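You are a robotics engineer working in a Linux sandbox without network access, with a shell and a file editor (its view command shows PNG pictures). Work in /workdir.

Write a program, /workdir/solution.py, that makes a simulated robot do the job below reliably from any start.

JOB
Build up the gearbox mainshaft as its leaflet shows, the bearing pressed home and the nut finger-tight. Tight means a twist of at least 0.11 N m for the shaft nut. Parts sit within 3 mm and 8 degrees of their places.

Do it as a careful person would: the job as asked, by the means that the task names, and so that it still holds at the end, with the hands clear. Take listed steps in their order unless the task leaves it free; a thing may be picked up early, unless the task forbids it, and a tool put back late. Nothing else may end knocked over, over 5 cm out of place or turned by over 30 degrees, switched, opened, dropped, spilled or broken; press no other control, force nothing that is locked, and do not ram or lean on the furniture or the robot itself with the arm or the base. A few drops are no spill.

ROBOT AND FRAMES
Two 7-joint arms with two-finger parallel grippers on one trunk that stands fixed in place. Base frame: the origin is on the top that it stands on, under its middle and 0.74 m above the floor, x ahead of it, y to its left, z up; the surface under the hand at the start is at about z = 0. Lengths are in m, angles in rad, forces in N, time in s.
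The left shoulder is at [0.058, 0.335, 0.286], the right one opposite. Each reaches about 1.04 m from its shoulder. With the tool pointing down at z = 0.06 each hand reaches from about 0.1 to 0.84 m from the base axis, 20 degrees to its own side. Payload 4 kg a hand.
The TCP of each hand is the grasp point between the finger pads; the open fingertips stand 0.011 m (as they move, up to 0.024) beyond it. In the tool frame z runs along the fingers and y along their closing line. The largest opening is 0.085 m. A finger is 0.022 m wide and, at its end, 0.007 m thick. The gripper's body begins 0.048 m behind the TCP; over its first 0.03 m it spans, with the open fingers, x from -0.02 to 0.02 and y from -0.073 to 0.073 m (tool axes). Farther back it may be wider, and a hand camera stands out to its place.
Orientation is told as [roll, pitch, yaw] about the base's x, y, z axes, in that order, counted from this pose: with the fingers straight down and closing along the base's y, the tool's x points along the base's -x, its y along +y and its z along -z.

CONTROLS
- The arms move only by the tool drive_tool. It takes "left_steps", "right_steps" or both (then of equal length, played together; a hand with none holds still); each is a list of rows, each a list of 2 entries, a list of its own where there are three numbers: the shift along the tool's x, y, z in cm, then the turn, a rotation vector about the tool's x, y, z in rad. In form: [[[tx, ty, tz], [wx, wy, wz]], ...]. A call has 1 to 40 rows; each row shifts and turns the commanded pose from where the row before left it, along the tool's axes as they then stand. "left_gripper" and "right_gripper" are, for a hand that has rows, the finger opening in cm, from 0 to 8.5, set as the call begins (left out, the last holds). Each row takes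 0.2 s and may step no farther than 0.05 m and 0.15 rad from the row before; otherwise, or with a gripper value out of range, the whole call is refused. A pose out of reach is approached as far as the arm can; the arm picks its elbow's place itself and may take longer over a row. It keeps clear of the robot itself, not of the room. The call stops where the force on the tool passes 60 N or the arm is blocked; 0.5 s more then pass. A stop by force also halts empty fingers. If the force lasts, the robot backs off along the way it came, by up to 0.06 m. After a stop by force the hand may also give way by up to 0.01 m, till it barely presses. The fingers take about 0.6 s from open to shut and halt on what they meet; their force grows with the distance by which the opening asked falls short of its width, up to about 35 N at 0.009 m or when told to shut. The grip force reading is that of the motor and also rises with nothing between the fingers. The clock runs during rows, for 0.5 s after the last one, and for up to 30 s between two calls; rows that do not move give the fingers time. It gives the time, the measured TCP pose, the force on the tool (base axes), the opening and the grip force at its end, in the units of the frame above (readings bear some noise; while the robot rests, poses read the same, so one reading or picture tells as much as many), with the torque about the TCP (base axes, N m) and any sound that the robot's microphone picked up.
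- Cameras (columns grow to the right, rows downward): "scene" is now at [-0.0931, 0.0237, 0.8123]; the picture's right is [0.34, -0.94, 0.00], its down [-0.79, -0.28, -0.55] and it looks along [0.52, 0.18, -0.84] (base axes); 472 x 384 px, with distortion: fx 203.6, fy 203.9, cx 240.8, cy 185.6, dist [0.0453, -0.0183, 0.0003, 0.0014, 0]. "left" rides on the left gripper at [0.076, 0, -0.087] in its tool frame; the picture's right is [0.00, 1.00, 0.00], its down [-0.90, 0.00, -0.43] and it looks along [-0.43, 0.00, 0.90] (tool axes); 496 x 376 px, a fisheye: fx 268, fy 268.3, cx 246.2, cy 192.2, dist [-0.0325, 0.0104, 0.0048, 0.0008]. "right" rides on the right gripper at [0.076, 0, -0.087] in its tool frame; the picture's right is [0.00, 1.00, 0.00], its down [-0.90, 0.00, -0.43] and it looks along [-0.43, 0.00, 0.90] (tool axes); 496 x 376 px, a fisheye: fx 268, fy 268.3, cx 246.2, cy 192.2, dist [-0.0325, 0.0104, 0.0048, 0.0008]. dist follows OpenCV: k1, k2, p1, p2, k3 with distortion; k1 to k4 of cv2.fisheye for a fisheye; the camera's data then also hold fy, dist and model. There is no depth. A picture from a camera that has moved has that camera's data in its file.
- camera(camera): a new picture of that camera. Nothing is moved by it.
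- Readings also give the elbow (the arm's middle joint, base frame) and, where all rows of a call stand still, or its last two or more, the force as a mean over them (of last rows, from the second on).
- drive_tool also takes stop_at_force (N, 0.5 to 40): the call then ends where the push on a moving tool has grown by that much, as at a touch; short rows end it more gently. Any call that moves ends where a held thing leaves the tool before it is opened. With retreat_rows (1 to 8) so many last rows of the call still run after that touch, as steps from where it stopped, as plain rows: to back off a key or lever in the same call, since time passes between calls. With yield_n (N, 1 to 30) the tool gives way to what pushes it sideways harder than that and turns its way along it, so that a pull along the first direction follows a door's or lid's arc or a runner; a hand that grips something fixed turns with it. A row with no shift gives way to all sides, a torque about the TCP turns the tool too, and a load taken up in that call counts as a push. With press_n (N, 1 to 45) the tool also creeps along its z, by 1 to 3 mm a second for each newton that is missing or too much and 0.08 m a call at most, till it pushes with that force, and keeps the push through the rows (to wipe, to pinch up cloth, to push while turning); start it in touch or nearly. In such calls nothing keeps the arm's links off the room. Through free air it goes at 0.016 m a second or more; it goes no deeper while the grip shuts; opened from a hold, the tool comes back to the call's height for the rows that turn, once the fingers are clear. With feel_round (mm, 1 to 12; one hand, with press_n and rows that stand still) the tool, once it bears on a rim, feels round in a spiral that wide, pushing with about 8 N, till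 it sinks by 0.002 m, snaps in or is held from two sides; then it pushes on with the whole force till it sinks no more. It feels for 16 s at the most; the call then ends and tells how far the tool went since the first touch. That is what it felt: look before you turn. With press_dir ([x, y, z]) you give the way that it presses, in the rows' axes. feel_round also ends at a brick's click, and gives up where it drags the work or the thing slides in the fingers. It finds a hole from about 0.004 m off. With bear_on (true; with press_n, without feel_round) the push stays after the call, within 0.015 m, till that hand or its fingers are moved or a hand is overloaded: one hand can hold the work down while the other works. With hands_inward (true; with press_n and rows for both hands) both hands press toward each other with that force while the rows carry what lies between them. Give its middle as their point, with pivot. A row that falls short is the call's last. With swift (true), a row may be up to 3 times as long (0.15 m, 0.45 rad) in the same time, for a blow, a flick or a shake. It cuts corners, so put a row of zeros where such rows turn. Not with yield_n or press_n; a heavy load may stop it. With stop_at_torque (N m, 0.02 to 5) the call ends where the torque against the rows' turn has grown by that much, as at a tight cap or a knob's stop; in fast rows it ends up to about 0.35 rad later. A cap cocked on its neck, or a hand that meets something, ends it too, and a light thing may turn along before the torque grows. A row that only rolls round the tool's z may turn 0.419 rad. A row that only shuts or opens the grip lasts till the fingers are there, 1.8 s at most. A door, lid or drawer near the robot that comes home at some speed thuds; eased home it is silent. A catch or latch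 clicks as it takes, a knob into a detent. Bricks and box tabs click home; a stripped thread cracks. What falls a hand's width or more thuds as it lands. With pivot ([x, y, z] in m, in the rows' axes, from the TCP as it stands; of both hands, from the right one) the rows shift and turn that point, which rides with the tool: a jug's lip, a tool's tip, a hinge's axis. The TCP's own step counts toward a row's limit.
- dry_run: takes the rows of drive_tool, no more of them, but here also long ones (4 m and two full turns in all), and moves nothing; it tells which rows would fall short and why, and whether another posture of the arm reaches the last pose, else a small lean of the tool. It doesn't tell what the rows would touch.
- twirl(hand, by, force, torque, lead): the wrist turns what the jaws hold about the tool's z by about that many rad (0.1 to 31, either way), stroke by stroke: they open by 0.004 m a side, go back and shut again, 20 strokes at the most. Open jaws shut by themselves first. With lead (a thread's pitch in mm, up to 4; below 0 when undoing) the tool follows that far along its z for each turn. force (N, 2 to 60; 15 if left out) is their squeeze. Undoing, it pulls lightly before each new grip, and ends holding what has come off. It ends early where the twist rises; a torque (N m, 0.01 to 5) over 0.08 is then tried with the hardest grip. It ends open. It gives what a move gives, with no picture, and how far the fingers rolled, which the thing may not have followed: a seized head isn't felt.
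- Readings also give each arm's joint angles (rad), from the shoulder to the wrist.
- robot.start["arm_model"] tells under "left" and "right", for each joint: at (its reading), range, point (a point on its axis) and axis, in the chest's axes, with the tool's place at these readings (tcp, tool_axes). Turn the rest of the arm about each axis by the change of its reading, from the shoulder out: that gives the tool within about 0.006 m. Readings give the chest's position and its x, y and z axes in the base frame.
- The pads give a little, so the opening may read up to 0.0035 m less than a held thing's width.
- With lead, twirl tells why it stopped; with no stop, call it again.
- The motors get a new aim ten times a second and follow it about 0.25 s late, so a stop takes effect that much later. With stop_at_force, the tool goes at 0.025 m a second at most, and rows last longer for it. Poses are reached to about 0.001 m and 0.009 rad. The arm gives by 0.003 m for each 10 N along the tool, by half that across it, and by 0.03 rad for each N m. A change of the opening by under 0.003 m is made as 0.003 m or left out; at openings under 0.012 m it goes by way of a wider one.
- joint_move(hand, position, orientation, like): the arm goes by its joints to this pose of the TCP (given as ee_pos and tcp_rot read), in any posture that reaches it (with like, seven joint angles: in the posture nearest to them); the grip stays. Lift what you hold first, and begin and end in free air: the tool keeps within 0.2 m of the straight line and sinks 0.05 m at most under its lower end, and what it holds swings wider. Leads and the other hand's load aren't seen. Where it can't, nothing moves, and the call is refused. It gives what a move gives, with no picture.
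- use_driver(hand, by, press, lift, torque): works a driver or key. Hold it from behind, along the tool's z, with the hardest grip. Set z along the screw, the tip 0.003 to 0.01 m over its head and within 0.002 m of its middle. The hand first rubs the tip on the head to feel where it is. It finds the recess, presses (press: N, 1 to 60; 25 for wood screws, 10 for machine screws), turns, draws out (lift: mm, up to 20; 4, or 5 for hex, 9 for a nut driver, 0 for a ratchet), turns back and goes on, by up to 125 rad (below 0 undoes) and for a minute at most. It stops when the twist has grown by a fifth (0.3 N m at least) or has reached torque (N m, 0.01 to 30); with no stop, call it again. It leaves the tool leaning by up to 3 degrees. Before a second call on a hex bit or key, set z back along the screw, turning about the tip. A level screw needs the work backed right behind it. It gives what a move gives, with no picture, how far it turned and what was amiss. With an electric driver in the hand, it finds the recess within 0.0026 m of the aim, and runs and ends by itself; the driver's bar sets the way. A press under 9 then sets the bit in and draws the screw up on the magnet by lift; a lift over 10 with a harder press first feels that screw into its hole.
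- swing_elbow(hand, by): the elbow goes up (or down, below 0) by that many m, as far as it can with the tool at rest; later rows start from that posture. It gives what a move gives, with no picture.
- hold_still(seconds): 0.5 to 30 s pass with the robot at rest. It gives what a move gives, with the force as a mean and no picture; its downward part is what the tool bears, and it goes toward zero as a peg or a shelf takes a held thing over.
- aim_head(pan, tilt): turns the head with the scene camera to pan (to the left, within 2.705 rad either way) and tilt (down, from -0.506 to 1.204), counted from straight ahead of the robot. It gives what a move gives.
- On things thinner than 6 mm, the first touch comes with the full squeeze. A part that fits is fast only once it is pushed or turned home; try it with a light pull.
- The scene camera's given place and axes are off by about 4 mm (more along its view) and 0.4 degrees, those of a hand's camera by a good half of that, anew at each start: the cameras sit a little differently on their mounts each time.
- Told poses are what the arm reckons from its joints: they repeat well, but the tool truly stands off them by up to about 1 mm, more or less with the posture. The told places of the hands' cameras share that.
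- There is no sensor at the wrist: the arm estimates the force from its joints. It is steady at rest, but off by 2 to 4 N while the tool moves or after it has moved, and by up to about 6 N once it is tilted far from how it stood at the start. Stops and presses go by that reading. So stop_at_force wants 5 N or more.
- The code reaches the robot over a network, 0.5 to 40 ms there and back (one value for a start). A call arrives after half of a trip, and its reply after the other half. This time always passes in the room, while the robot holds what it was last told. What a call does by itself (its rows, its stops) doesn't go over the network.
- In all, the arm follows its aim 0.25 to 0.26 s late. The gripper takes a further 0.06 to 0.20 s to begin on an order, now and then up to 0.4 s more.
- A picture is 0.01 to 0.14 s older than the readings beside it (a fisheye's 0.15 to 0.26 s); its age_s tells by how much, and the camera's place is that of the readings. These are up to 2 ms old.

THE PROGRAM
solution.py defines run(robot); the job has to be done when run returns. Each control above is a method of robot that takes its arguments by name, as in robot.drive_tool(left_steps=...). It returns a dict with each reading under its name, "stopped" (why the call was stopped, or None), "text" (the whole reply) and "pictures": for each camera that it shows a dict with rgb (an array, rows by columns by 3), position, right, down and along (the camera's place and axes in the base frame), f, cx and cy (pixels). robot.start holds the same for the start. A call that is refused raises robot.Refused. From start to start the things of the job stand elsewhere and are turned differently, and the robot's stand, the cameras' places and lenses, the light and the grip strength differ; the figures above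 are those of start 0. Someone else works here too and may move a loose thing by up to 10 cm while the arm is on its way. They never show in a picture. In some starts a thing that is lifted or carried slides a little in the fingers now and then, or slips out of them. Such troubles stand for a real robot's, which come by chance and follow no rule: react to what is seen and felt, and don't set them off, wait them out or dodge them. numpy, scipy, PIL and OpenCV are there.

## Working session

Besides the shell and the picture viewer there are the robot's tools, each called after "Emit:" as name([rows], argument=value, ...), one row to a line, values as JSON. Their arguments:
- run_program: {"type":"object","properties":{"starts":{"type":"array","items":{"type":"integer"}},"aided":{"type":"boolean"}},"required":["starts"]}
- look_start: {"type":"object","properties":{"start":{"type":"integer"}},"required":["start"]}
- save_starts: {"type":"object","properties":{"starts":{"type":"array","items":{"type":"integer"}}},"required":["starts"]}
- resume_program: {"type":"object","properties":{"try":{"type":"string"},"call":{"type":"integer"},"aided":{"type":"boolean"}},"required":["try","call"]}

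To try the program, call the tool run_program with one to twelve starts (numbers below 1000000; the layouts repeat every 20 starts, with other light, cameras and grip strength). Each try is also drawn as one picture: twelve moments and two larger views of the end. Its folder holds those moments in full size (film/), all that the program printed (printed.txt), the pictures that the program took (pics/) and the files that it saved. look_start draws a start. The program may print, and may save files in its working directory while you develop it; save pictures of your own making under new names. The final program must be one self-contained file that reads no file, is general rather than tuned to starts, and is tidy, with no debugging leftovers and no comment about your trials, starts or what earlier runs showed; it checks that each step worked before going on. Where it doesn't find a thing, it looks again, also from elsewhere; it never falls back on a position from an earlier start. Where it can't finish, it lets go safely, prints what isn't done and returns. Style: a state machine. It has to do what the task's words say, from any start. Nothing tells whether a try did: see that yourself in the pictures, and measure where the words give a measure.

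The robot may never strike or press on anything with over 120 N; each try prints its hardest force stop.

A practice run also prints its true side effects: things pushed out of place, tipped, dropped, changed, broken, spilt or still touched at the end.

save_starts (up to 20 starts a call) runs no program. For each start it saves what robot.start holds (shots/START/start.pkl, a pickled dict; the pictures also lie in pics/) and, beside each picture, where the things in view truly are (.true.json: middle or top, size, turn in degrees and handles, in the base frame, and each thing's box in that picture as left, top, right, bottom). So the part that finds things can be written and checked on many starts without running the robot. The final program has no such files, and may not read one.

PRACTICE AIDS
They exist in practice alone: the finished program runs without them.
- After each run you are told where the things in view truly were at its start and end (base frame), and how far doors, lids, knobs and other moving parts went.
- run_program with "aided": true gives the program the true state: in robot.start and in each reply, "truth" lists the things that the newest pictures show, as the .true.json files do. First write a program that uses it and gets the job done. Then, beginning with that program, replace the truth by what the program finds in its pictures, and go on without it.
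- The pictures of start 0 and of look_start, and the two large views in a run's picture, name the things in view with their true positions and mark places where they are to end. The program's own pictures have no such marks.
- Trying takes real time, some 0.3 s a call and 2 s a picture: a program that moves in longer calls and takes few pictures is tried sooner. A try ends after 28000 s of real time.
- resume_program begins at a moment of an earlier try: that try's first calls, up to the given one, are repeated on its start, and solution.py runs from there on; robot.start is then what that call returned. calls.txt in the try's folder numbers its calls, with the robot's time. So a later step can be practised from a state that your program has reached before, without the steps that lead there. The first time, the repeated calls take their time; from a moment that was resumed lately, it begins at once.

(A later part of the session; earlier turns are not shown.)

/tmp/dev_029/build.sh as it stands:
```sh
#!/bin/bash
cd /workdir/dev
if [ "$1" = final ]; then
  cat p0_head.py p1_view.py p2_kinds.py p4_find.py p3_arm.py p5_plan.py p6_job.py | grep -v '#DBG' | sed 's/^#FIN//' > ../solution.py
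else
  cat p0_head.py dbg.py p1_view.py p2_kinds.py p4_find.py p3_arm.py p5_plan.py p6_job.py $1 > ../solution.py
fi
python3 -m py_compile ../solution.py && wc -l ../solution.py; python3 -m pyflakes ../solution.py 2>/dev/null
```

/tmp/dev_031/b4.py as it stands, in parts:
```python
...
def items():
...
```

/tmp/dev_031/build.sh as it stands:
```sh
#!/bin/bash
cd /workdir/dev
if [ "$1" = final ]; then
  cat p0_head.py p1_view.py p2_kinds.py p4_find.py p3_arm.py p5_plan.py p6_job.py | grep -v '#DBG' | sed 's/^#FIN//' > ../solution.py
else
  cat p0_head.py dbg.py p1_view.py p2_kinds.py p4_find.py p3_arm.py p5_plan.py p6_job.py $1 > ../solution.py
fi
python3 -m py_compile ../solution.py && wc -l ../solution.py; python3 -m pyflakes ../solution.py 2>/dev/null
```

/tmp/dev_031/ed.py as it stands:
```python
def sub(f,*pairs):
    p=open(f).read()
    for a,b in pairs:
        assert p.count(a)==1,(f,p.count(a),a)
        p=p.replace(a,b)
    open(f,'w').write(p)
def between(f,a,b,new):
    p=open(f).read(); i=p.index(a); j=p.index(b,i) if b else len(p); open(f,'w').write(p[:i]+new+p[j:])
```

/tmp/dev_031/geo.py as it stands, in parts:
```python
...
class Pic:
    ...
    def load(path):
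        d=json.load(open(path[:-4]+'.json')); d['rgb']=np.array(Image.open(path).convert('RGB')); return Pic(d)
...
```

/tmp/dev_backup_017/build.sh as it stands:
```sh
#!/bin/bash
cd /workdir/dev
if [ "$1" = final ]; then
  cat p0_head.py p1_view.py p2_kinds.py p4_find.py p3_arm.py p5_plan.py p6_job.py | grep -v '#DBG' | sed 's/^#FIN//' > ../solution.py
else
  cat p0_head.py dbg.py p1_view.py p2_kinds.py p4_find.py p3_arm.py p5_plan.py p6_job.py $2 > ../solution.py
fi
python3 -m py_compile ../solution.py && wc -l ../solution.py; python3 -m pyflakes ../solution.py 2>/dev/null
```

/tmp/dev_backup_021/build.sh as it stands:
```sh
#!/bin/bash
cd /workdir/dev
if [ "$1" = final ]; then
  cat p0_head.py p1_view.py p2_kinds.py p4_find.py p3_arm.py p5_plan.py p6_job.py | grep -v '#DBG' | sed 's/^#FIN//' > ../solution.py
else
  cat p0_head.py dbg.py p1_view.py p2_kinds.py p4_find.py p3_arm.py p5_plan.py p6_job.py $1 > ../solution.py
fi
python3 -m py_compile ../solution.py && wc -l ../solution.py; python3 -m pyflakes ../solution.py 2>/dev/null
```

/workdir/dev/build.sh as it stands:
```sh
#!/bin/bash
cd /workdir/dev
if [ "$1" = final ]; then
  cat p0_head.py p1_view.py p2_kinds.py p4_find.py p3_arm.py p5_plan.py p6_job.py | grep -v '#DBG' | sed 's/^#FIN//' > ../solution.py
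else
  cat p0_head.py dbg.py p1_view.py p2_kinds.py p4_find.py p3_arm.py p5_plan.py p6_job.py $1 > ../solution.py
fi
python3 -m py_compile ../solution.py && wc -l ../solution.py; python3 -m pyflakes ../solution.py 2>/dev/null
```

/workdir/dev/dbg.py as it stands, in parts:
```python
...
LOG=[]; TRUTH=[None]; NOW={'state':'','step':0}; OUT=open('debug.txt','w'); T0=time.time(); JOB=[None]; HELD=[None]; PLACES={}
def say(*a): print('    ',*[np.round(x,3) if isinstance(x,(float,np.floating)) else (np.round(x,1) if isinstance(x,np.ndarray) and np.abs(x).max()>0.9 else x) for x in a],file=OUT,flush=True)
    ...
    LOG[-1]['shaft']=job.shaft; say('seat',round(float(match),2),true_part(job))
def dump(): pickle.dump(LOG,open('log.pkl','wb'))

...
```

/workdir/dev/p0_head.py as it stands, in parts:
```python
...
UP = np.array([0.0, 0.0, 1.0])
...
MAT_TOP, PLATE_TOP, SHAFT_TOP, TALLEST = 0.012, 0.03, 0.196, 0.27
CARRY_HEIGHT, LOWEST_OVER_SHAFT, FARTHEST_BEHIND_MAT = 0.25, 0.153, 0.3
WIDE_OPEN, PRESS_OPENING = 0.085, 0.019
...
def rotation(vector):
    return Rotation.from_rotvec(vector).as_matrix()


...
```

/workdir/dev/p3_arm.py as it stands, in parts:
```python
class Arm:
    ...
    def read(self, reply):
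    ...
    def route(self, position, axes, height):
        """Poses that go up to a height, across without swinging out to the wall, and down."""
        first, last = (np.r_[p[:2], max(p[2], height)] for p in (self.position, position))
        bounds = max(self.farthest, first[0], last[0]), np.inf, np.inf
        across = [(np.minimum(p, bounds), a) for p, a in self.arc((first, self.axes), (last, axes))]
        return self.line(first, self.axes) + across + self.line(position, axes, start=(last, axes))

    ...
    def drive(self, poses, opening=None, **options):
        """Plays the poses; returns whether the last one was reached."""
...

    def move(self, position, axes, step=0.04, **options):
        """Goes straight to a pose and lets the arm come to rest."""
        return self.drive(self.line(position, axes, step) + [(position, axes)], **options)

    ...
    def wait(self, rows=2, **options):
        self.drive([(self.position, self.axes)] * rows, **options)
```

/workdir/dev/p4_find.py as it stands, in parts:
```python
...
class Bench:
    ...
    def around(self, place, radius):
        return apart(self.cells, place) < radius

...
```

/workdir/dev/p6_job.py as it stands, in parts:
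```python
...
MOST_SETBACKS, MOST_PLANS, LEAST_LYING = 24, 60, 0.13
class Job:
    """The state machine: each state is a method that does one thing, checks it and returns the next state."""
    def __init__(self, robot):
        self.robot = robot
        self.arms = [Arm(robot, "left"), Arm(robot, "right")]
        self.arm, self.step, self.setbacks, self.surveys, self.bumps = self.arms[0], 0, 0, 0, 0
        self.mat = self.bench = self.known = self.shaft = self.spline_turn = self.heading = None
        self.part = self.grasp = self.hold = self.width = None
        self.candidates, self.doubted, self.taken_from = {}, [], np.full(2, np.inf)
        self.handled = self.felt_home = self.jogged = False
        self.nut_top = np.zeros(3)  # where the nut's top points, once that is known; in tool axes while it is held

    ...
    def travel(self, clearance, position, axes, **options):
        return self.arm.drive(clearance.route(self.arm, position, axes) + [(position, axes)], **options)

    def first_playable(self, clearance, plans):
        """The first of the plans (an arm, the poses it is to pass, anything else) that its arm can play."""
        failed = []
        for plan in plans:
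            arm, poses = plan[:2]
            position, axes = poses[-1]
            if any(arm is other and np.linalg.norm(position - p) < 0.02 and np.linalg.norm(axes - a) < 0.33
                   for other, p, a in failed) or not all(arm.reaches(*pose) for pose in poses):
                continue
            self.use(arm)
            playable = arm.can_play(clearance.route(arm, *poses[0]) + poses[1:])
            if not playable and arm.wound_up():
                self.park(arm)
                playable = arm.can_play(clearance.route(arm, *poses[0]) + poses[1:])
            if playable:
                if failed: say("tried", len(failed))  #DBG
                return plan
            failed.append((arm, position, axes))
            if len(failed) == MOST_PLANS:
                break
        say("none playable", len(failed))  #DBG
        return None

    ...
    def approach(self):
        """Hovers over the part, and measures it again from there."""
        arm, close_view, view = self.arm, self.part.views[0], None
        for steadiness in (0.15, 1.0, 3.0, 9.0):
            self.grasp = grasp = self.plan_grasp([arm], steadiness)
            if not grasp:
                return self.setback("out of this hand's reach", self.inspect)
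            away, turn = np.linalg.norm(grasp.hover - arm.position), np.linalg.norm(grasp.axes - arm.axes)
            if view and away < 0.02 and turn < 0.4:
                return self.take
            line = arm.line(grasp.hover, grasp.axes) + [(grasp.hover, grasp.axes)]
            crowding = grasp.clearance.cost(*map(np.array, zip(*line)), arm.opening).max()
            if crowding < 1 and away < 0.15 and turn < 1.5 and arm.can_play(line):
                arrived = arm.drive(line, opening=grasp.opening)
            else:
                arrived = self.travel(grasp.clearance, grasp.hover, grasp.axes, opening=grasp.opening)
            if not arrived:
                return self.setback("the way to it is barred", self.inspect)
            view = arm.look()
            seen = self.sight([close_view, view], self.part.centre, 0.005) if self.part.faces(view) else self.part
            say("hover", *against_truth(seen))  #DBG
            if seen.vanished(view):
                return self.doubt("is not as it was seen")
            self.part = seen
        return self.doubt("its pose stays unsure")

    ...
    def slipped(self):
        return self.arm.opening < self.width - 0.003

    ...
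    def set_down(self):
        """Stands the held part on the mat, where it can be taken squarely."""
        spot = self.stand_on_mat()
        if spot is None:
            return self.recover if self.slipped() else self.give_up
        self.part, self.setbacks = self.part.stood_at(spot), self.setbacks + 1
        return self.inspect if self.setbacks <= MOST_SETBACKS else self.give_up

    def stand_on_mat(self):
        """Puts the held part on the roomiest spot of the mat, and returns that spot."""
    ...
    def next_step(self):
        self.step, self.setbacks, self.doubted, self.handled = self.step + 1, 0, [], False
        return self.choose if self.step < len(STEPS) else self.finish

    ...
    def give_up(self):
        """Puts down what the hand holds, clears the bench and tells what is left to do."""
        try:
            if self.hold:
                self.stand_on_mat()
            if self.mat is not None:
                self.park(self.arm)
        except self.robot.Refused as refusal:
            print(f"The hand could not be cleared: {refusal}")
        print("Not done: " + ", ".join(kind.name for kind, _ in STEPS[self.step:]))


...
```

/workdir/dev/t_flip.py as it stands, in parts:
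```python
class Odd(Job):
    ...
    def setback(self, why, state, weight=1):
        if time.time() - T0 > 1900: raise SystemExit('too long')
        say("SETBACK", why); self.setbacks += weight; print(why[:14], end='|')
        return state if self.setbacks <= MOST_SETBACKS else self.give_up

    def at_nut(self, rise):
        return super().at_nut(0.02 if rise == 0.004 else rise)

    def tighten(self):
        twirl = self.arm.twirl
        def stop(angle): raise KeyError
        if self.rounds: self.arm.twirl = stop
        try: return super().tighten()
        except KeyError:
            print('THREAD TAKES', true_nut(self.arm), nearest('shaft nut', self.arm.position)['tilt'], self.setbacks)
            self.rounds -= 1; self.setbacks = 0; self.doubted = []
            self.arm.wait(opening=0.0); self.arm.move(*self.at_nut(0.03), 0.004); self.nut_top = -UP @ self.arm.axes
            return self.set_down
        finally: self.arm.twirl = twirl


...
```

Emit:
run_program(starts=[283,272,255,263,261], aided=true)

```text
start 283: the program ran to its end; ended at 848 s after 468 calls; force stops 0; side effects: ms nut is still touched; picture: runs/046_start283/film.png
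truly, at the start (base frame, m): thrust collar middle [0.358, 0.244, 0.015], turned -104.0 degrees; bronze bush middle [0.29, -0.085, 0.02], turned 155.0 degrees; large golden gear middle [0.194, 0.139, 0.019], turned -152.0 degrees; thrust collar middle [0.41, 0.223, 0.022], turned -90.0 degrees; double sliding gear middle [0.278, 0.34, 0.02], turned 5.0 degrees; thrust collar middle [0.358, -0.163, 0.015], turned -93.0 degrees; bronze bush middle [0.373, -0.054, 0.02], turned -53.0 degrees; black gear middle [0.143, -0.046, 0.014], turned -88.0 degrees; small splined gear middle [0.293, 0.185, 0.019], turned 47.0 degrees; thrust collar middle [0.41, -0.185, 0.022], turned -90.0 degrees; seal sleeve middle [0.297, -0.163, 0.017], turned -133.0 degrees; ball bearing middle [0.217, 0.261, 0.018], turned -148.0 degrees; shaft nut middle [0.313, -0.294, 0.006], turned 170.0 degrees; spark plug middle [0.437, 0.392, 0.048], turned -90.0 degrees; mainshaft leaflet middle [0.571, -0.002, 0.133], turned -90.0 degrees; burnt armature middle [0.39, -0.304, 0.06], turned -90.0 degrees
truly, at the end (base frame, m): thrust collar middle [0.358, 0.244, 0.015], turned -104.0 degrees; bronze bush middle [0.29, -0.085, 0.02], turned 155.0 degrees; large golden gear middle [0.194, 0.139, 0.019], turned -152.0 degrees; thrust collar middle [0.41, 0.223, 0.022], turned -90.0 degrees; double sliding gear middle [0.278, 0.34, 0.02], turned 5.0 degrees; thrust collar middle [0.358, -0.163, 0.015], turned -93.0 degrees; bronze bush middle [0.373, -0.054, 0.02], turned -53.0 degrees; black gear middle [0.143, -0.046, 0.014], turned -88.0 degrees; small splined gear middle [0.293, 0.185, 0.019], turned 47.0 degrees; thrust collar middle [0.41, -0.185, 0.022], turned -90.0 degrees; seal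 sleeve middle [0.298, -0.164, 0.017], turned -133.0 degrees; ball bearing middle [0.217, 0.261, 0.018], turned -148.0 degrees; shaft nut middle [0.312, -0.557, 0.354], turned -43.0 degrees; starter case middle [0.301, -0.546, 0.071], turned -88.0 degrees; new armature middle [0.39, -0.376, 0.06], turned -90.0 degrees; blue inlet camshaft middle [0.402, 0.835, 0.034], turned -90.0 degrees
has been moved|something else|a finger met s|something else|something else|slides over th|has been moved|something else|something else|something else|THREAD TAKES (0.192, -60.0) 0 16
slipped out of|is not as it w|THREAD TAKES (0.192, 0.0) 0 4
Not done: shaft nut

start 272: the program ran to its end; ended at 1060 s after 617 calls; force stops 0; side effects: none; picture: runs/046_start272/film.png
truly, at the start (base frame, m): thrust collar middle [0.346, 0.478, 0.015], turned -69.0 degrees; bronze bush middle [0.404, 0.159, 0.02], turned 8.0 degrees; large golden gear middle [0.51, 0.232, 0.015], turned 141.0 degrees; thrust collar middle [0.46, 0.423, 0.022], turned -90.0 degrees; double sliding gear middle [0.277, 0.395, 0.029], turned 119.0 degrees; thrust collar middle [0.46, 0.077, 0.022], turned -90.0 degrees; bronze bush middle [0.201, 0.242, 0.013], turned 35.0 degrees; black gear middle [0.53, -0.017, 0.007], turned 170.0 degrees; small splined gear middle [0.266, 0.293, 0.019], turned 46.0 degrees; thrust collar middle [0.423, 0.015, 0.015], turned -91.0 degrees; seal sleeve middle [0.455, 0.139, 0.017], turned 54.0 degrees; ball bearing middle [0.377, 0.365, 0.018], turned 18.0 degrees; shaft nut middle [0.26, 0.205, 0.018], turned 59.0 degrees; burnt armature middle [0.44, -0.104, 0.06], turned -90.0 degrees; new armature middle [0.44, -0.176, 0.06], turned -90.0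 degrees; end cover middle [0.295, -0.11, 0.014], turned -90.0 degrees
truly, at the end (base frame, m): thrust collar middle [0.346, 0.478, 0.015], turned -69.0 degrees; bronze bush middle [0.411, 0.157, 0.02], turned 16.0 degrees; large golden gear middle [0.51, 0.232, 0.015], turned 141.0 degrees; thrust collar middle [0.46, 0.423, 0.022], turned -90.0 degrees; double sliding gear middle [0.277, 0.395, 0.029], turned 119.0 degrees; thrust collar middle [0.46, 0.077, 0.022], turned -90.0 degrees; bronze bush middle [0.201, 0.242, 0.013], turned 35.0 degrees; black gear middle [0.53, -0.017, 0.007], turned 170.0 degrees; small splined gear middle [0.266, 0.293, 0.019], turned 46.0 degrees; thrust collar middle [0.423, 0.015, 0.015], turned -91.0 degrees; seal sleeve middle [0.455, 0.139, 0.017], turned 54.0 degrees; ball bearing middle [0.377, 0.365, 0.018], turned 18.0 degrees; shaft nut middle [0.424, 0.215, 0.023], turned -95.0 degrees; starter case middle [0.355, -0.335, 0.071], turned -90.0 degrees; new armature middle [0.44, -0.176, 0.06], turned -90.0 degrees; starter motor leaflet middle [0.659, -0.335, 0.133], turned -90.0 degrees
the grip is no|has been moved|slides over th|slipped out of|THREAD TAKES (0.192, -60.0) 0 9
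slipped out of|THREAD TAKES (0.192, -121.0) 0 3
something else|has been moved|the shaft's ti|slides over th|does not come |is not on the |something else|something else|something else|something else|something else|something else|something else|something else|something else|Not done: shaft nut

start 255: the program ran to its end; ended at 1113 s after 580 calls; force stops 0; side effects: none; picture: runs/046_start255/film.png
truly, at the start (base frame, m): thrust collar middle [0.356, 0.608, 0.015], turned -94.0 degrees; bronze bush middle [0.15, 0.604, 0.008], turned -135.0 degrees; large golden gear middle [0.197, 0.708, 0.007], turned 23.0 degrees; thrust collar middle [0.371, 0.553, 0.015], turned -56.0 degrees; double sliding gear middle [0.146, 0.454, 0.022], turned 71.0 degrees; thrust collar middle [0.359, 0.251, 0.015], turned -99.0 degrees; bronze bush middle [0.35, 0.306, 0.02], turned -120.0 degrees; black gear middle [0.421, 0.417, 0.019], turned -31.0 degrees; small splined gear middle [0.465, 0.135, 0.007], turned 26.0 degrees; thrust collar middle [0.356, 0.187, 0.015], turned -84.0 degrees; seal sleeve middle [0.479, 0.238, 0.005], turned 94.0 degrees; ball bearing middle [0.295, 0.571, 0.018], turned 81.0 degrees; shaft nut middle [0.266, 0.313, 0.018], turned 44.0 degrees; burnt armature middle [0.39, 0.046, 0.06], turned -90.0 degrees; new armature middle [0.39, -0.026, 0.06], turned -90.0 degrees; gearbox mainshaft middle [0.315, 0.4, 0.104], turned -90.0 degrees
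truly, at the end (base frame, m): thrust collar middle [0.356, 0.608, 0.015], turned -94.0 degrees; bronze bush middle [0.15, 0.604, 0.008], turned -135.0 degrees; large golden gear middle [0.197, 0.708, 0.007], turned 23.0 degrees; thrust collar middle [0.371, 0.553, 0.015], turned -56.0 degrees; double sliding gear middle [0.146, 0.454, 0.022], turned 71.0 degrees; thrust collar middle [0.359, 0.251, 0.015], turned -99.0 degrees; bronze bush middle [0.35, 0.306, 0.02], turned -120.0 degrees; black gear middle [0.421, 0.417, 0.019], turned -31.0 degrees; small splined gear middle [0.465, 0.135, 0.007], turned 26.0 degrees; thrust collar middle [0.356, 0.187, 0.015], turned -84.0 degrees; seal sleeve middle [0.479, 0.238, 0.005], turned 94.0 degrees; ball bearing middle [0.295, 0.571, 0.018], turned 81.0 degrees; shaft nut middle [0.315, 0.4, 0.188], turned -180.0 degrees; new armature middle [0.39, -0.026, 0.06], turned -90.0 degrees; starter case middle [0.305, -0.185, 0.071], turned -90.0 degrees; cam carrier middle [0.305, 0.84, 0.009], turned -90.0 degrees
slides over th|THREAD TAKES (0.192, 120.0) 0 6
is not as it w|has been moved|slides over th|THREAD TAKES (0.192, 179.0) 0 9
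something else|slides over th|The mainshaft is built up.

start 263: the program ran to its end; ended at 720 s after 424 calls; force stops 0; side effects: ms nut is still touched; picture: runs/046_start263/film.png
truly, at the start (base frame, m): thrust collar middle [0.358, 0.244, 0.015], turned -104.0 degrees; bronze bush middle [0.291, -0.085, 0.02], turned 156.0 degrees; large golden gear middle [0.194, 0.139, 0.019], turned -151.0 degrees; thrust collar middle [0.41, 0.223, 0.022], turned -90.0 degrees; double sliding gear middle [0.278, 0.34, 0.02], turned 5.0 degrees; thrust collar middle [0.358, -0.163, 0.015], turned -93.0 degrees; bronze bush middle [0.373, -0.054, 0.02], turned -53.0 degrees; black gear middle [0.143, -0.046, 0.014], turned -88.0 degrees; small splined gear middle [0.293, 0.185, 0.019], turned 47.0 degrees; thrust collar middle [0.41, -0.185, 0.022], turned -90.0 degrees; seal sleeve middle [0.297, -0.163, 0.017], turned -133.0 degrees; ball bearing middle [0.217, 0.261, 0.018], turned -148.0 degrees; shaft nut middle [0.313, -0.294, 0.006], turned 170.0 degrees; mainshaft leaflet middle [0.571, -0.001, 0.133], turned -90.0 degrees; burnt armature middle [0.39, -0.304, 0.06], turned -90.0 degrees; spark plug middle [0.437, 0.392, 0.048], turned -90.0 degrees
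truly, at the end (base frame, m): thrust collar middle [0.358, 0.244, 0.015], turned -104.0 degrees; bronze bush middle [0.291, -0.085, 0.02], turned 156.0 degrees; large golden gear middle [0.194, 0.139, 0.019], turned -151.0 degrees; thrust collar middle [0.41, 0.223, 0.022], turned -90.0 degrees; double sliding gear middle [0.278, 0.34, 0.02], turned 5.0 degrees; thrust collar middle [0.358, -0.163, 0.015], turned -93.0 degrees; bronze bush middle [0.373, -0.054, 0.02], turned -53.0 degrees; black gear middle [0.143, -0.046, 0.014], turned -88.0 degrees; small splined gear middle [0.293, 0.185, 0.019], turned 47.0 degrees; thrust collar middle [0.41, -0.185, 0.022], turned -90.0 degrees; seal sleeve middle [0.297, -0.163, 0.017], turned -133.0 degrees; ball bearing middle [0.217, 0.261, 0.018], turned -148.0 degrees; shaft nut middle [0.298, -0.561, 0.359], turned 15.0 degrees; starter case middle [0.306, -0.535, 0.071], turned -91.0 degrees; new armature middle [0.39, -0.376, 0.06], turned -90.0 degrees; cam carrier middle [0.305, 0.49, 0.009], turned -90.0 degrees
the grip is no|has been moved|slipped out of|THREAD TAKES (0.192, -120.0) 0 4
has been moved|something else|slides over th|THREAD TAKES (0.192, -60.0) 1 9
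has been moved|Not done: shaft nut

start 261: the program ran to its end; ended at 936 s after 593 calls; force stops 2, the hardest at 60 N; side effects: none; picture: runs/046_start261/film.png
truly, at the start (base frame, m): thrust collar middle [0.36, 0.485, 0.022], turned -90.0 degrees; bronze bush middle [0.149, 0.363, 0.02], turned 39.0 degrees; large golden gear middle [0.25, 0.41, 0.019], turned -117.0 degrees; thrust collar middle [0.36, 0.423, 0.022], turned -90.0 degrees; double sliding gear middle [0.094, 0.43, 0.02], turned -2.0 degrees; thrust collar middle [0.308, 0.122, 0.015], turned -119.0 degrees; bronze bush middle [0.126, 0.183, 0.02], turned 77.0 degrees; black gear middle [0.159, 0.073, 0.019], turned 131.0 degrees; small splined gear middle [0.279, 0.057, 0.019], turned 155.0 degrees; thrust collar middle [0.36, 0.015, 0.022], turned -90.0 degrees; seal sleeve middle [0.336, 0.34, 0.017], turned 161.0 degrees; ball bearing middle [0.145, 0.292, 0.018], turned -167.0 degrees; shaft nut middle [0.533, 0.027, 0.006], turned -117.0 degrees; spark plug middle [0.387, 0.592, 0.048], turned -90.0 degrees; dowel pin middle [0.387, 0.63, 0.021], turned -90.0 degrees; dowel pin middle [0.387, 0.668, 0.021], turned -90.0 degrees
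truly, at the end (base frame, m): thrust collar middle [0.36, 0.485, 0.022], turned -90.0 degrees; large golden gear middle [0.25, 0.41, 0.019], turned -117.0 degrees; thrust collar middle [0.36, 0.423, 0.022], turned -90.0 degrees; double sliding gear middle [0.094, 0.43, 0.02], turned -2.0 degrees; thrust collar middle [0.308, 0.122, 0.015], turned -119.0 degrees; bronze bush middle [0.126, 0.183, 0.02], turned 77.0 degrees; black gear middle [0.159, 0.073, 0.019], turned 131.0 degrees; small splined gear middle [0.279, 0.057, 0.019], turned 155.0 degrees; thrust collar middle [0.36, 0.015, 0.022], turned -90.0 degrees; seal sleeve middle [0.336, 0.34, 0.017], turned 161.0 degrees; ball bearing middle [0.145, 0.292, 0.018], turned -167.0 degrees; shaft nut middle [0.408, 0.223, 0.006], turned 151.0 degrees; starter motor leaflet middle [0.559, -0.335, 0.133], turned -90.0 degrees; starter case middle [0.255, -0.335, 0.071], turned -90.0 degrees; new armature middle [0.34, -0.176, 0.06], turned -90.0 degrees; cam carrier middle [0.255, 0.69, 0.009], turned -90.0 degrees
the grip is no|something else|something else|something else|is not as it w|has been moved|slipped out of|slides over th|THREAD TAKES (0.192, 59.0) 0 14
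something else|something else|slides over th|sits askew in |THREAD TAKES (0.192, 179.0) 0 10
Not done: shaft nut
```

```bash
cd /workdir/runs; for s in 283 263 261; do echo == $s; grep -v "SLID" 046_start$s/debug.txt | tail -22 | cut -c1-210 | sed 's/ real=.*//; s/12 shaft nut//'; done
```

```text
== 283
[] thread t=777
     foot at 192.7 of 192.0 nudge [0. 0. 0.] 0.0
[] tighten t=781
     felt round 8.2 None (0.192, -1.0)
[] set_down t=805
     set down [ 0.228 -0.134  0.012]
[] inspect t=816
     grasp right [ 0.228 -0.134  0.04 ] heading 0.0 tilt 0.0  lean 0.0 cost 2.3
     from [ 0.155 -0.114  0.076] cost 0.0 effort 0.858
     look merit 0.51 [ 0.225 -0.134  0.017] tilt 0 err [-0.1  1.  -1. ] true tilt 0
[] approach t=819
     grasp right [ 0.233 -0.133  0.041] heading 0.07 tilt -0.6 U lean 0.6 cost 19.5
     hover merit 0.59 [ 0.225 -0.134  0.017] tilt 0 err [-0.1  0.9 -0.7] true tilt 0
     grasp right [ 0.233 -0.133  0.042] heading 0.07 tilt -0.6 U lean 0.6 cost 19.4
[] take t=822
     closed 0.022 off [ 0.118 -0.302 -0.058] hold [ 4.1 -0.  20.2] -0.593
[] set_down t=830
     set down [ 0.228 -0.134  0.012]
     ! [ 0.248 -0.145  0.128] stopped in row 29 (right hand): the arm was blocked (upper arm on something outside); the commanded pose is now the measured one []
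[] give_up t=838
     set down [ 0.228 -0.134  0.012]
     ! [ 0.25  -0.145  0.123] stopped in row 10 (right hand): the arm was blocked (upper arm on something outside); the commanded pose is now the measured one []
== 263
     look merit 0.24 [ 0.227 -0.137  0.022] tilt 89 err [-0.  -0.1 -0.7] true tilt 90
     SETBACK has been moved
[] survey t=643
     stand [0.316 0.052 0.196] -0.001 0.641 [0.307 0.052 0.   ] [0.14 0.27]
[] choose t=673
     candidates [(0.18, 1.0), (0.36, 0.5), (0.36, 0.5), (0.23, 0.5), 0.43]
[] inspect t=673
     grasp right [ 0.236 -0.135  0.041] heading -0.06 tilt 1.2  lean 0.47 cost 7.4
     from [ 0.159 -0.116  0.076] cost 0.0 effort 0.928
     look merit 0.46 [ 0.227 -0.137  0.024] tilt 90 err [ 0.2 -0.3  0.5] true tilt 90
[] approach t=690
     grasp right [ 0.234 -0.137  0.042] heading -0.0 tilt 1.2  lean 0.36 cost 7.0
     hover merit 0.46 [ 0.227 -0.137  0.024] tilt 90 err [ 0.2 -0.3  0.5] true tilt 90
     grasp right [ 0.234 -0.137  0.042] heading -0.0 tilt 1.2  lean 0.36 cost 7.0
[] take t=693
     closed 0.025 off [-0.431 -0.215  0.434] hold [ 5.6 -0.  17.8] 1.204
[] set_down t=702
     set down [ 0.228 -0.115  0.012]
     ! [ 0.245 -0.124  0.114] stopped in row 30 (right hand): the arm was blocked (upper arm on something outside); the commanded pose is now the measured one []
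[] give_up t=710
     set down [ 0.228 -0.115  0.012]
     ! [ 0.242 -0.124  0.093] stopped in row 11 (right hand): the arm was blocked (upper arm on something outside); the commanded pose is now the measured one []
== 261
     from [0.272 0.02  0.076] cost 0.0 effort 0.951
     look merit 0.55 [0.189 0.021 0.017] tilt 0 err [-0.5 -0.8 -1.1] true tilt 0
[] approach t=878
     grasp left [0.189 0.021 0.039] heading 2.99 tilt 0.0  lean 0.0 cost 2.6
     hover merit 0.62 [0.188 0.022 0.016] tilt 0 err [-0.7 -0.1 -1.7] true tilt 0
     grasp left [0.188 0.022 0.039] heading -3.14 tilt 0.0  lean 0.0 cost 3.2
[] take t=881
     closed 0.022 off [-1.   0.7  0.6] hold [-0.9 -0.  17.7] -0.004
[] aim t=890
     tip [ 0.359 -0.075 -0.003] 0.53
     hand 0.45 change [-0.5 -0.1 -1.2] [ 1.4 -1.5] true-new [ 0.5  0.2 -1.4] tilt 0
[] thread t=896
     foot at 191.1 of 192.0 nudge [0. 0. 0.] 0.0
[] tighten t=900
     felt round 7.2 None (0.192, 179.0)
[] set_down t=923
     set down [0.228 0.132 0.012]
     ! [0.23  0.125 0.222] stopped in row 7 (left hand): the force on the tool passed its limit at 60 N (the readings are from after the stop); the commanded pose is now the measured one []
[] give_up t=925
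     set down [0.228 0.132 0.012]
     ! [0.228 0.132 0.221] stopped in row 5 (left hand): the force on the tool passed its limit at 60 N (the readings are from after the stop); the commanded pose is now the measured one []
     ! [0.42  0.276 0.346] stopped in row 13 (left hand): the held thing left the tool; the commanded pose is now the measured one ['heard: thud']
```

```bash
cd /workdir/runs; grep -v "SLID\|grasp \|from \[" 046_start272/debug.txt | awk '/THREAD|tighten/{c++} c>=4' | head -90 | cut -c1-170 | sed 's/ real=.*//; s/12 shaft nut//' | awk '{printf "%s%s", (/^\[/?"\n":""), $0}' | sed 's/  */ /g'
```

```text
[] tighten t=822 ! [0.368 0.175 0.178] stopped in row 3 (left hand): it sank and bears again, or is held from two sides; the commanded pose is now the measured one [] felt round -32.8 stopped in row 3 (left hand): it sank and bears again, or is held from two sides; the commanded pose is now the measured one (0.15, 59.0) SETBACK slides over the thread
[] draw_off t=834 SETBACK does not come off
[] jog t=840 jog 0.189 0.11 0.015 []
[] check t=843 seat 0.09 [] seat 0.09 [] seat 0.01 [] seat 0.05 [] SETBACK is not on the shaft
[] survey t=857 stand [0.357 0.174 0.196] -0.123 0.394 [0.355 0.25 0. ] [0.14 0.269]
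[] choose t=883 candidates [0.43, (0.2, 0.5), (0.17, 0.5), (0.12, 0.5), (0.09, 0.5)]
[] inspect t=883 look merit 0.12 [0.454 0.139 0.018] tilt 0 err [ 30.2 -75.8 -5. ] true tilt 90 SETBACK something else lies there
[] choose t=906
[] inspect t=906 look merit 0.08 [0.313 0.134 0.035] tilt 0 err [-111.1 -81. 11.9] true tilt 90 SETBACK something else lies there
[] choose t=914
[] inspect t=914 look merit 0.19 [0.322 0.215 0.039] tilt 17 err [-101.8 -0.5 16.2] true tilt 90 SETBACK something else lies there
[] survey t=928 stand [0.354 0.17 0.196] -0.079 0.313 [0.355 0.251 0. ] [0.14 0.27]
[] choose t=957 candidates [(0.1, 0.5), 0.24, 0.22, (0.16, 0.5), (-0.19, 1.0)]
[] inspect t=957 tried 1 look merit 0.13 [0.389 0.129 0.036] tilt 0 err [-35.2 -86.1 13. ] true tilt 90 SETBACK something else lies there
[] choose t=976
[] inspect t=976 look merit 0.15 [0.423 0.014 0.017] tilt 0 err [ -1. -201.1 -6.1] true tilt 90 SETBACK something else lies there
[] choose t=981
[] inspect t=981 look merit -0.14 [0.346 0.478 0.017] tilt 0 err [-78.5 263.1 -6.3] true tilt 90 SETBACK something else lies there
[] survey t=990 stand [0.355 0.173 0.196] -0.074 0.386 [0.355 0.252 0. ] [0.14 0.27]
[] choose t=1016 candidates [(0.15, 0.5), (0.14, 0.5), 0.21, 0.2, (0.15, 0.5)]
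[] inspect t=1016 tried 2 look merit 0.16 [0.395 0.187 0.037] tilt 9 err [-28.5 -28.2 13.8] true tilt 90 SETBACK something else lies there
[] choose t=1037
[] inspect t=1037 ! [0.428 0.111 0.324] ['right hand out of reach, approached as far as the arm can: row 6 (row 6: joint 6 at its end (1 is at the shoulder); short by 0.007 m and 0.0 tried 2 look merit 0.1 [0.393 0.205 0.035] tilt 0 err [-30.7 -10.2 12. ] true tilt 90 SETBACK something else lies there
[] choose t=1050
[] inspect t=1050 look merit -0.13 [0.423 0.014 0.016] tilt 0 err [ -0.8 -201.2 -6.5] true tilt 90 SETBACK something else lies there
[] give_up t=1054
```

```bash
cd /workdir/runs; tail -16 046_start263/calls.txt | tr '\n' ';'; cd ../dev; cat > t_el.py <<'EOF'


def run(robot):
    job = Job(robot); JOB[0] = job; arm = job.arms[1]
    def show(tag): print(tag, arm.position, 'z', arm.axes[:, 2].round(2), 'x', arm.axes[:, 0].round(2), 'elbow', arm.reply['right_elbow'], np.round(arm.joints, 2), arm.reply['stopped'])
    show('start'); print(robot.start['arm_model']['right']['range'], robot.start['arm_model']['right']['point'])
    for i in range(2):
        arm.read(robot.swing_elbow(hand='right', by=0.3)); show('swung'); print(arm.reply['text'][-200:])
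EOF
sed -i "s/arm.read(robot.start)/XX/" t_el.py; ./build.sh t_el.py; python3 - <<'EOF'
import pickle
s=pickle.load(open('/workdir/shots/3/start.pkl','rb'))
for k,v in s['arm_model']['right'].items(): print(k,v)
EOF
```

```text
409 691.1 s dry_run;410 692.9 s drive_tool;411 692.9 s camera;412 693.2 s dry_run;413 694.3 s drive_tool;414 695.4 s drive_tool;415 696.8 s drive_tool;416 697.9 s drive_tool;417 699.2 s drive_tool;418 700.5 s drive_tool;419 702.0 s drive_tool;420 702.3 s dry_run;421 709.5 s drive_tool;422 709.8 s dry_run;423 712.5 s drive_tool;424 719.6 s drive_tool;1579 ../solution.py
at [-0.05376, 0.33667, -0.70756, 1.48021, 0.21921, 1.40516, 2.48011]
range [[-3.05433, 3.05433], [-2.19911, 2.19911], [-3.05433, 3.05433], [0.03491, 2.53073], [-3.05433, 3.05433], [-2.04204, 2.04204], [-3.05433, 3.05433]]
point [[0.06, -0.33, -0.1283], [0.0597, -0.3354, 0.0], [0.1288, -0.3455, 0.1986], [0.1945, -0.3441, 0.3985], [0.353, -0.2127, 0.3656], [0.4353, -0.1483, 0.3481], [0.4352, -0.1481, 0.1807]]
axis [[0.0, 0.0, 1.0], [0.0537, 0.9986, 0.0], [-0.3299, 0.0177, -0.9438], [-0.5717, 0.7918, 0.2147], [-0.7779, -0.6064, 0.1647], [-0.6147, 0.7887, 0.0003], [0.0001, -0.0004, 1.0]]
slides [False, False, False, False, False, False, False]
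tcp [0.4352, -0.1481, 0.0386]
tool_axes [[-1.0, -0.0006, 0.0001], [-0.0006, 1.0, 0.0004], [-0.0001, 0.0004, -1.0]]
```

Emit:
resume_program(try="046_start263", call=421, aided=true)

```text
start 263: the program ran to its end; ended at 715 s after 2 calls; force stops 0; side effects: ms nut is still touched; picture: runs/047_start263/film.png
truly, at the start (base frame, m): thrust collar middle [0.358, 0.244, 0.015], turned -104.0 degrees; bronze bush middle [0.291, -0.085, 0.02], turned 156.0 degrees; large golden gear middle [0.194, 0.139, 0.019], turned -151.0 degrees; thrust collar middle [0.41, 0.223, 0.022], turned -90.0 degrees; double sliding gear middle [0.278, 0.34, 0.02], turned 5.0 degrees; thrust collar middle [0.358, -0.163, 0.015], turned -93.0 degrees; bronze bush middle [0.373, -0.054, 0.02], turned -53.0 degrees; black gear middle [0.143, -0.046, 0.014], turned -88.0 degrees; small splined gear middle [0.293, 0.185, 0.019], turned 47.0 degrees; thrust collar middle [0.41, -0.185, 0.022], turned -90.0 degrees; seal sleeve middle [0.297, -0.163, 0.017], turned -133.0 degrees; ball bearing middle [0.217, 0.261, 0.018], turned -148.0 degrees; shaft nut middle [0.313, -0.294, 0.006], turned 170.0 degrees; mainshaft leaflet middle [0.571, -0.001, 0.133], turned -90.0 degrees; burnt armature middle [0.39, -0.304, 0.06], turned -90.0 degrees; spark plug middle [0.437, 0.392, 0.048], turned -90.0 degrees
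truly, at the end (base frame, m): thrust collar middle [0.358, 0.244, 0.015], turned -104.0 degrees; bronze bush middle [0.291, -0.085, 0.02], turned 156.0 degrees; large golden gear middle [0.194, 0.139, 0.019], turned -151.0 degrees; thrust collar middle [0.41, 0.223, 0.022], turned -90.0 degrees; double sliding gear middle [0.278, 0.34, 0.02], turned 5.0 degrees; thrust collar middle [0.358, -0.163, 0.015], turned -93.0 degrees; bronze bush middle [0.373, -0.054, 0.02], turned -53.0 degrees; black gear middle [0.143, -0.046, 0.014], turned -88.0 degrees; small splined gear middle [0.293, 0.185, 0.019], turned 47.0 degrees; thrust collar middle [0.41, -0.185, 0.022], turned -90.0 degrees; seal sleeve middle [0.297, -0.163, 0.017], turned -133.0 degrees; ball bearing middle [0.217, 0.261, 0.018], turned -148.0 degrees; shaft nut middle [0.23, -0.116, 0.103], turned -179.0 degrees; gearbox mainshaft middle [0.315, 0.05, 0.104], turned -90.0 degrees; end cover middle [0.245, -0.31, 0.014], turned -90.0 degrees; burnt armature middle [0.39, -0.304, 0.06], turned -90.0 degrees
start [ 0.245 -0.124  0.114] z [-0.72  0.41 -0.56] x [-0.49  0.28  0.83] elbow [0.4121, -0.55, 0.214] [-0.53  1.76 -1.73  1.94  0.78  1.43  1.19] stopped in row 30 (right hand): the arm was blocked (upper arm on something outside); the commanded pose is now the measured one
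[[-3.05433, 3.05433], [-2.19911, 2.19911], [-3.05433, 3.05433], [0.03491, 2.53073], [-3.05433, 3.05433], [-2.04204, 2.04204], [-3.05433, 3.05433]] [[0.06, -0.33, -0.1283], [0.0571, -0.3345, 0.0], [0.1153, -0.38, 0.1971], [0.1731, -0.4155, 0.3964], [0.3288, -0.2768, 0.3914], [0.4097, -0.2085, 0.3878], [0.4098, -0.2083, 0.2203]]
swung [ 0.245 -0.124  0.114] z [-0.72  0.41 -0.56] x [-0.49  0.28  0.83] elbow [0.391, -0.453, 0.515] [-0.34  1.01 -0.82  1.95 -0.08  1.06  2.25] None
15]
chest position: [-0.0, -0.0, 0.2859]
chest axes: [[1.0, 0.0, 0.0], [0.0, 1.0, 0.0], [0.0, 0.0, 1.0]]
head pan, tilt: [0.351, 1.051]
hardest press of base, trunk or arm so far: 70 N
stops so far: 1
swung [ 0.244 -0.124  0.114] z [-0.72  0.4  -0.56] x [-0.49  0.28  0.83] elbow [0.357, -0.2869, 0.581] [ 0.16  0.8  -0.05  1.97 -0.57  1.26  2.85] None
w 1
chest position: [-0.0, -0.0, 0.2859]
chest axes: [[1.0, 0.0, 0.0], [0.0, 1.0, 0.0], [0.0, 0.0, 1.0]]
head pan, tilt: [0.351, 1.051]
hardest press of base, trunk or arm so far: 70 N
stops so far: 1
```

```bash
cd /workdir/dev; cat > /tmp/e.py <<'EOF'
from ed import *
sub('p0_head.py',
("CARRY_HEIGHT, LOWEST_OVER_SHAFT, FARTHEST_BEHIND_MAT = 0.25, 0.153, 0.3",
 "CARRY_HEIGHT, LOWEST_OVER_SHAFT, LOWEST_ELBOW, FARTHEST_BEHIND_MAT = 0.25, 0.153, 0.42, 0.3"))
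sub('p3_arm.py',
('''    def move(self, position, axes, step=0.04, **options):''',
'''    def sweep(self, poses, **options):
        """Plays a way through free air; if the tool leans, in stages after which a sunken elbow is raised."""
        stage = 6 if any(axes[2, 2] > -0.94 for _, axes in poses) else len(poses)
        for first in range(0, len(poses), stage):
            if not self.drive(poses[first:first + stage], **options):
                return False
            sunk = LOWEST_ELBOW - self.reply[self.side + "_elbow"][2]
            ELBOW.append(LOWEST_ELBOW - sunk)  #DBG
            if sunk > 0:
                with suppress(self.robot.Refused):
                    self.read(self.robot.swing_elbow(hand=self.side, by=sunk + 0.1))
                say("elbow", LOWEST_ELBOW - sunk, self.reply[self.side + "_elbow"][2], self.joints[6])  #DBG
        return True

    def move(self, position, axes, step=0.04, **options):'''))
sub('dbg.py',("LOG=[];","ELBOW=[]; LOG=[];"),("def dump(): ","def dump(): say('lowest elbows',sorted(ELBOW)[:6]); "))
sub('p6_job.py',
("self.candidates, self.doubted, self.taken_from = {}, [], np.full(2, np.inf)",
 "self.candidates, self.doubted, self.barred, self.taken_from = {}, [], [], np.full(2, np.inf)"),
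('''        return self.arm.drive(clearance.route(self.arm, position, axes) + [(position, axes)], **options)
''','''        """Goes to a pose over everything tall; a pose on whose way the arm met something is not planned again."""
        arrived = self.arm.sweep(clearance.route(self.arm, position, axes) + [(position, axes)], **options)
        if self.arm.reply["stopped"] and not (self.hold and self.slipped()):
            self.barred.append((self.arm, position, axes))
        return arrived
'''),
('''        failed = []
        for plan in plans:
            arm, poses = plan[:2]
            position, axes = poses[-1]
''','''        failed = list(self.barred)
        for plan in plans:
            arm, poses = plan[:2]
            position, axes = poses[0]
'''),
("if len(failed) == MOST_PLANS:","if len(failed) >= MOST_PLANS:"),
("arrived = arm.drive(line, opening=grasp.opening)","arrived = arm.sweep(line, opening=grasp.opening)"),
("""            return self.recover if self.slipped() else self.give_up
""","""            return self.recover if self.slipped() else self.setback("could not be set down", self.set_down, 5)
        self.bench.novelty[self.bench.around(spot, 0.03)] = 1.0
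"""),
("""        self.step, self.setbacks, self.doubted, self.handled = self.step + 1, 0, [], False
""","""        self.step, self.setbacks, self.doubted, self.barred, self.handled = self.step + 1, 0, [], [], False
"""),
("""            if self.hold:
                self.stand_on_mat()
            if self.mat""","""            for _ in range(4):
                if self.hold and not self.slipped():
                    self.stand_on_mat()
            if self.mat"""))
sub('t_flip.py',
("""            self.arm.wait(opening=0.0); self.arm.move(*self.at_nut(0.03), 0.004); self.nut_top = -UP @ self.arm.axes
""","""            self.arm.wait(opening=0.0); self.arm.move(self.arm.position, rotation(0.5 * UP) @ self.arm.axes)
            self.arm.move(*self.at_nut(0.03), 0.004); self.nut_top = -UP @ self.arm.axes
"""))
EOF
PYTHONPATH=. python3 /tmp/e.py; ./build.sh t_flip.py; grep -n "left the tool" -r ../runs/04[06]*/debug.txt | head -3 | cut -c1-200; grep -h -A2 "held thing left" ../runs/03[6-9]*/debug.txt | grep -c "sits askew"; grep -h "held thing left" ../runs/03[6-9]*/debug.txt | wc -l
```

```text
1626 ../solution.py
../runs/046_start261/debug.txt:108:     ! [0.235 0.491 0.049] stopped in row 4 (left hand): the held thing left the tool; the commanded pose is now the measured one []
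../runs/046_start261/debug.txt:393:     ! [0.42  0.276 0.346] stopped in row 13 (left hand): the held thing left the tool; the commanded pose is now the measured one ['heard: thud']
../runs/046_start263/debug.txt:50:     ! [ 0.22  -0.103  0.1  ] stopped in row 5 (right hand): the held thing left the tool; the commanded pose is now the measured one []
0
35
```

```bash
cd /workdir/dev; cat > /tmp/e.py <<'EOF'
from ed import *
sub('p6_job.py',
("""            for _ in range(4):
                if self.hold and not self.slipped():
                    self.stand_on_mat()
""","""            for share in (1.0, 0.5, 0.0, 0.0):
                if self.hold and not self.slipped():
                    self.hold.tilt *= share
                    self.stand_on_mat()
"""))
sub('t_flip.py',("rotation(0.5 * UP)","rotation(0.7 * UP)"))
EOF
PYTHONPATH=. python3 /tmp/e.py; ./build.sh t_flip.py
```

```text
1627 ../solution.py
```

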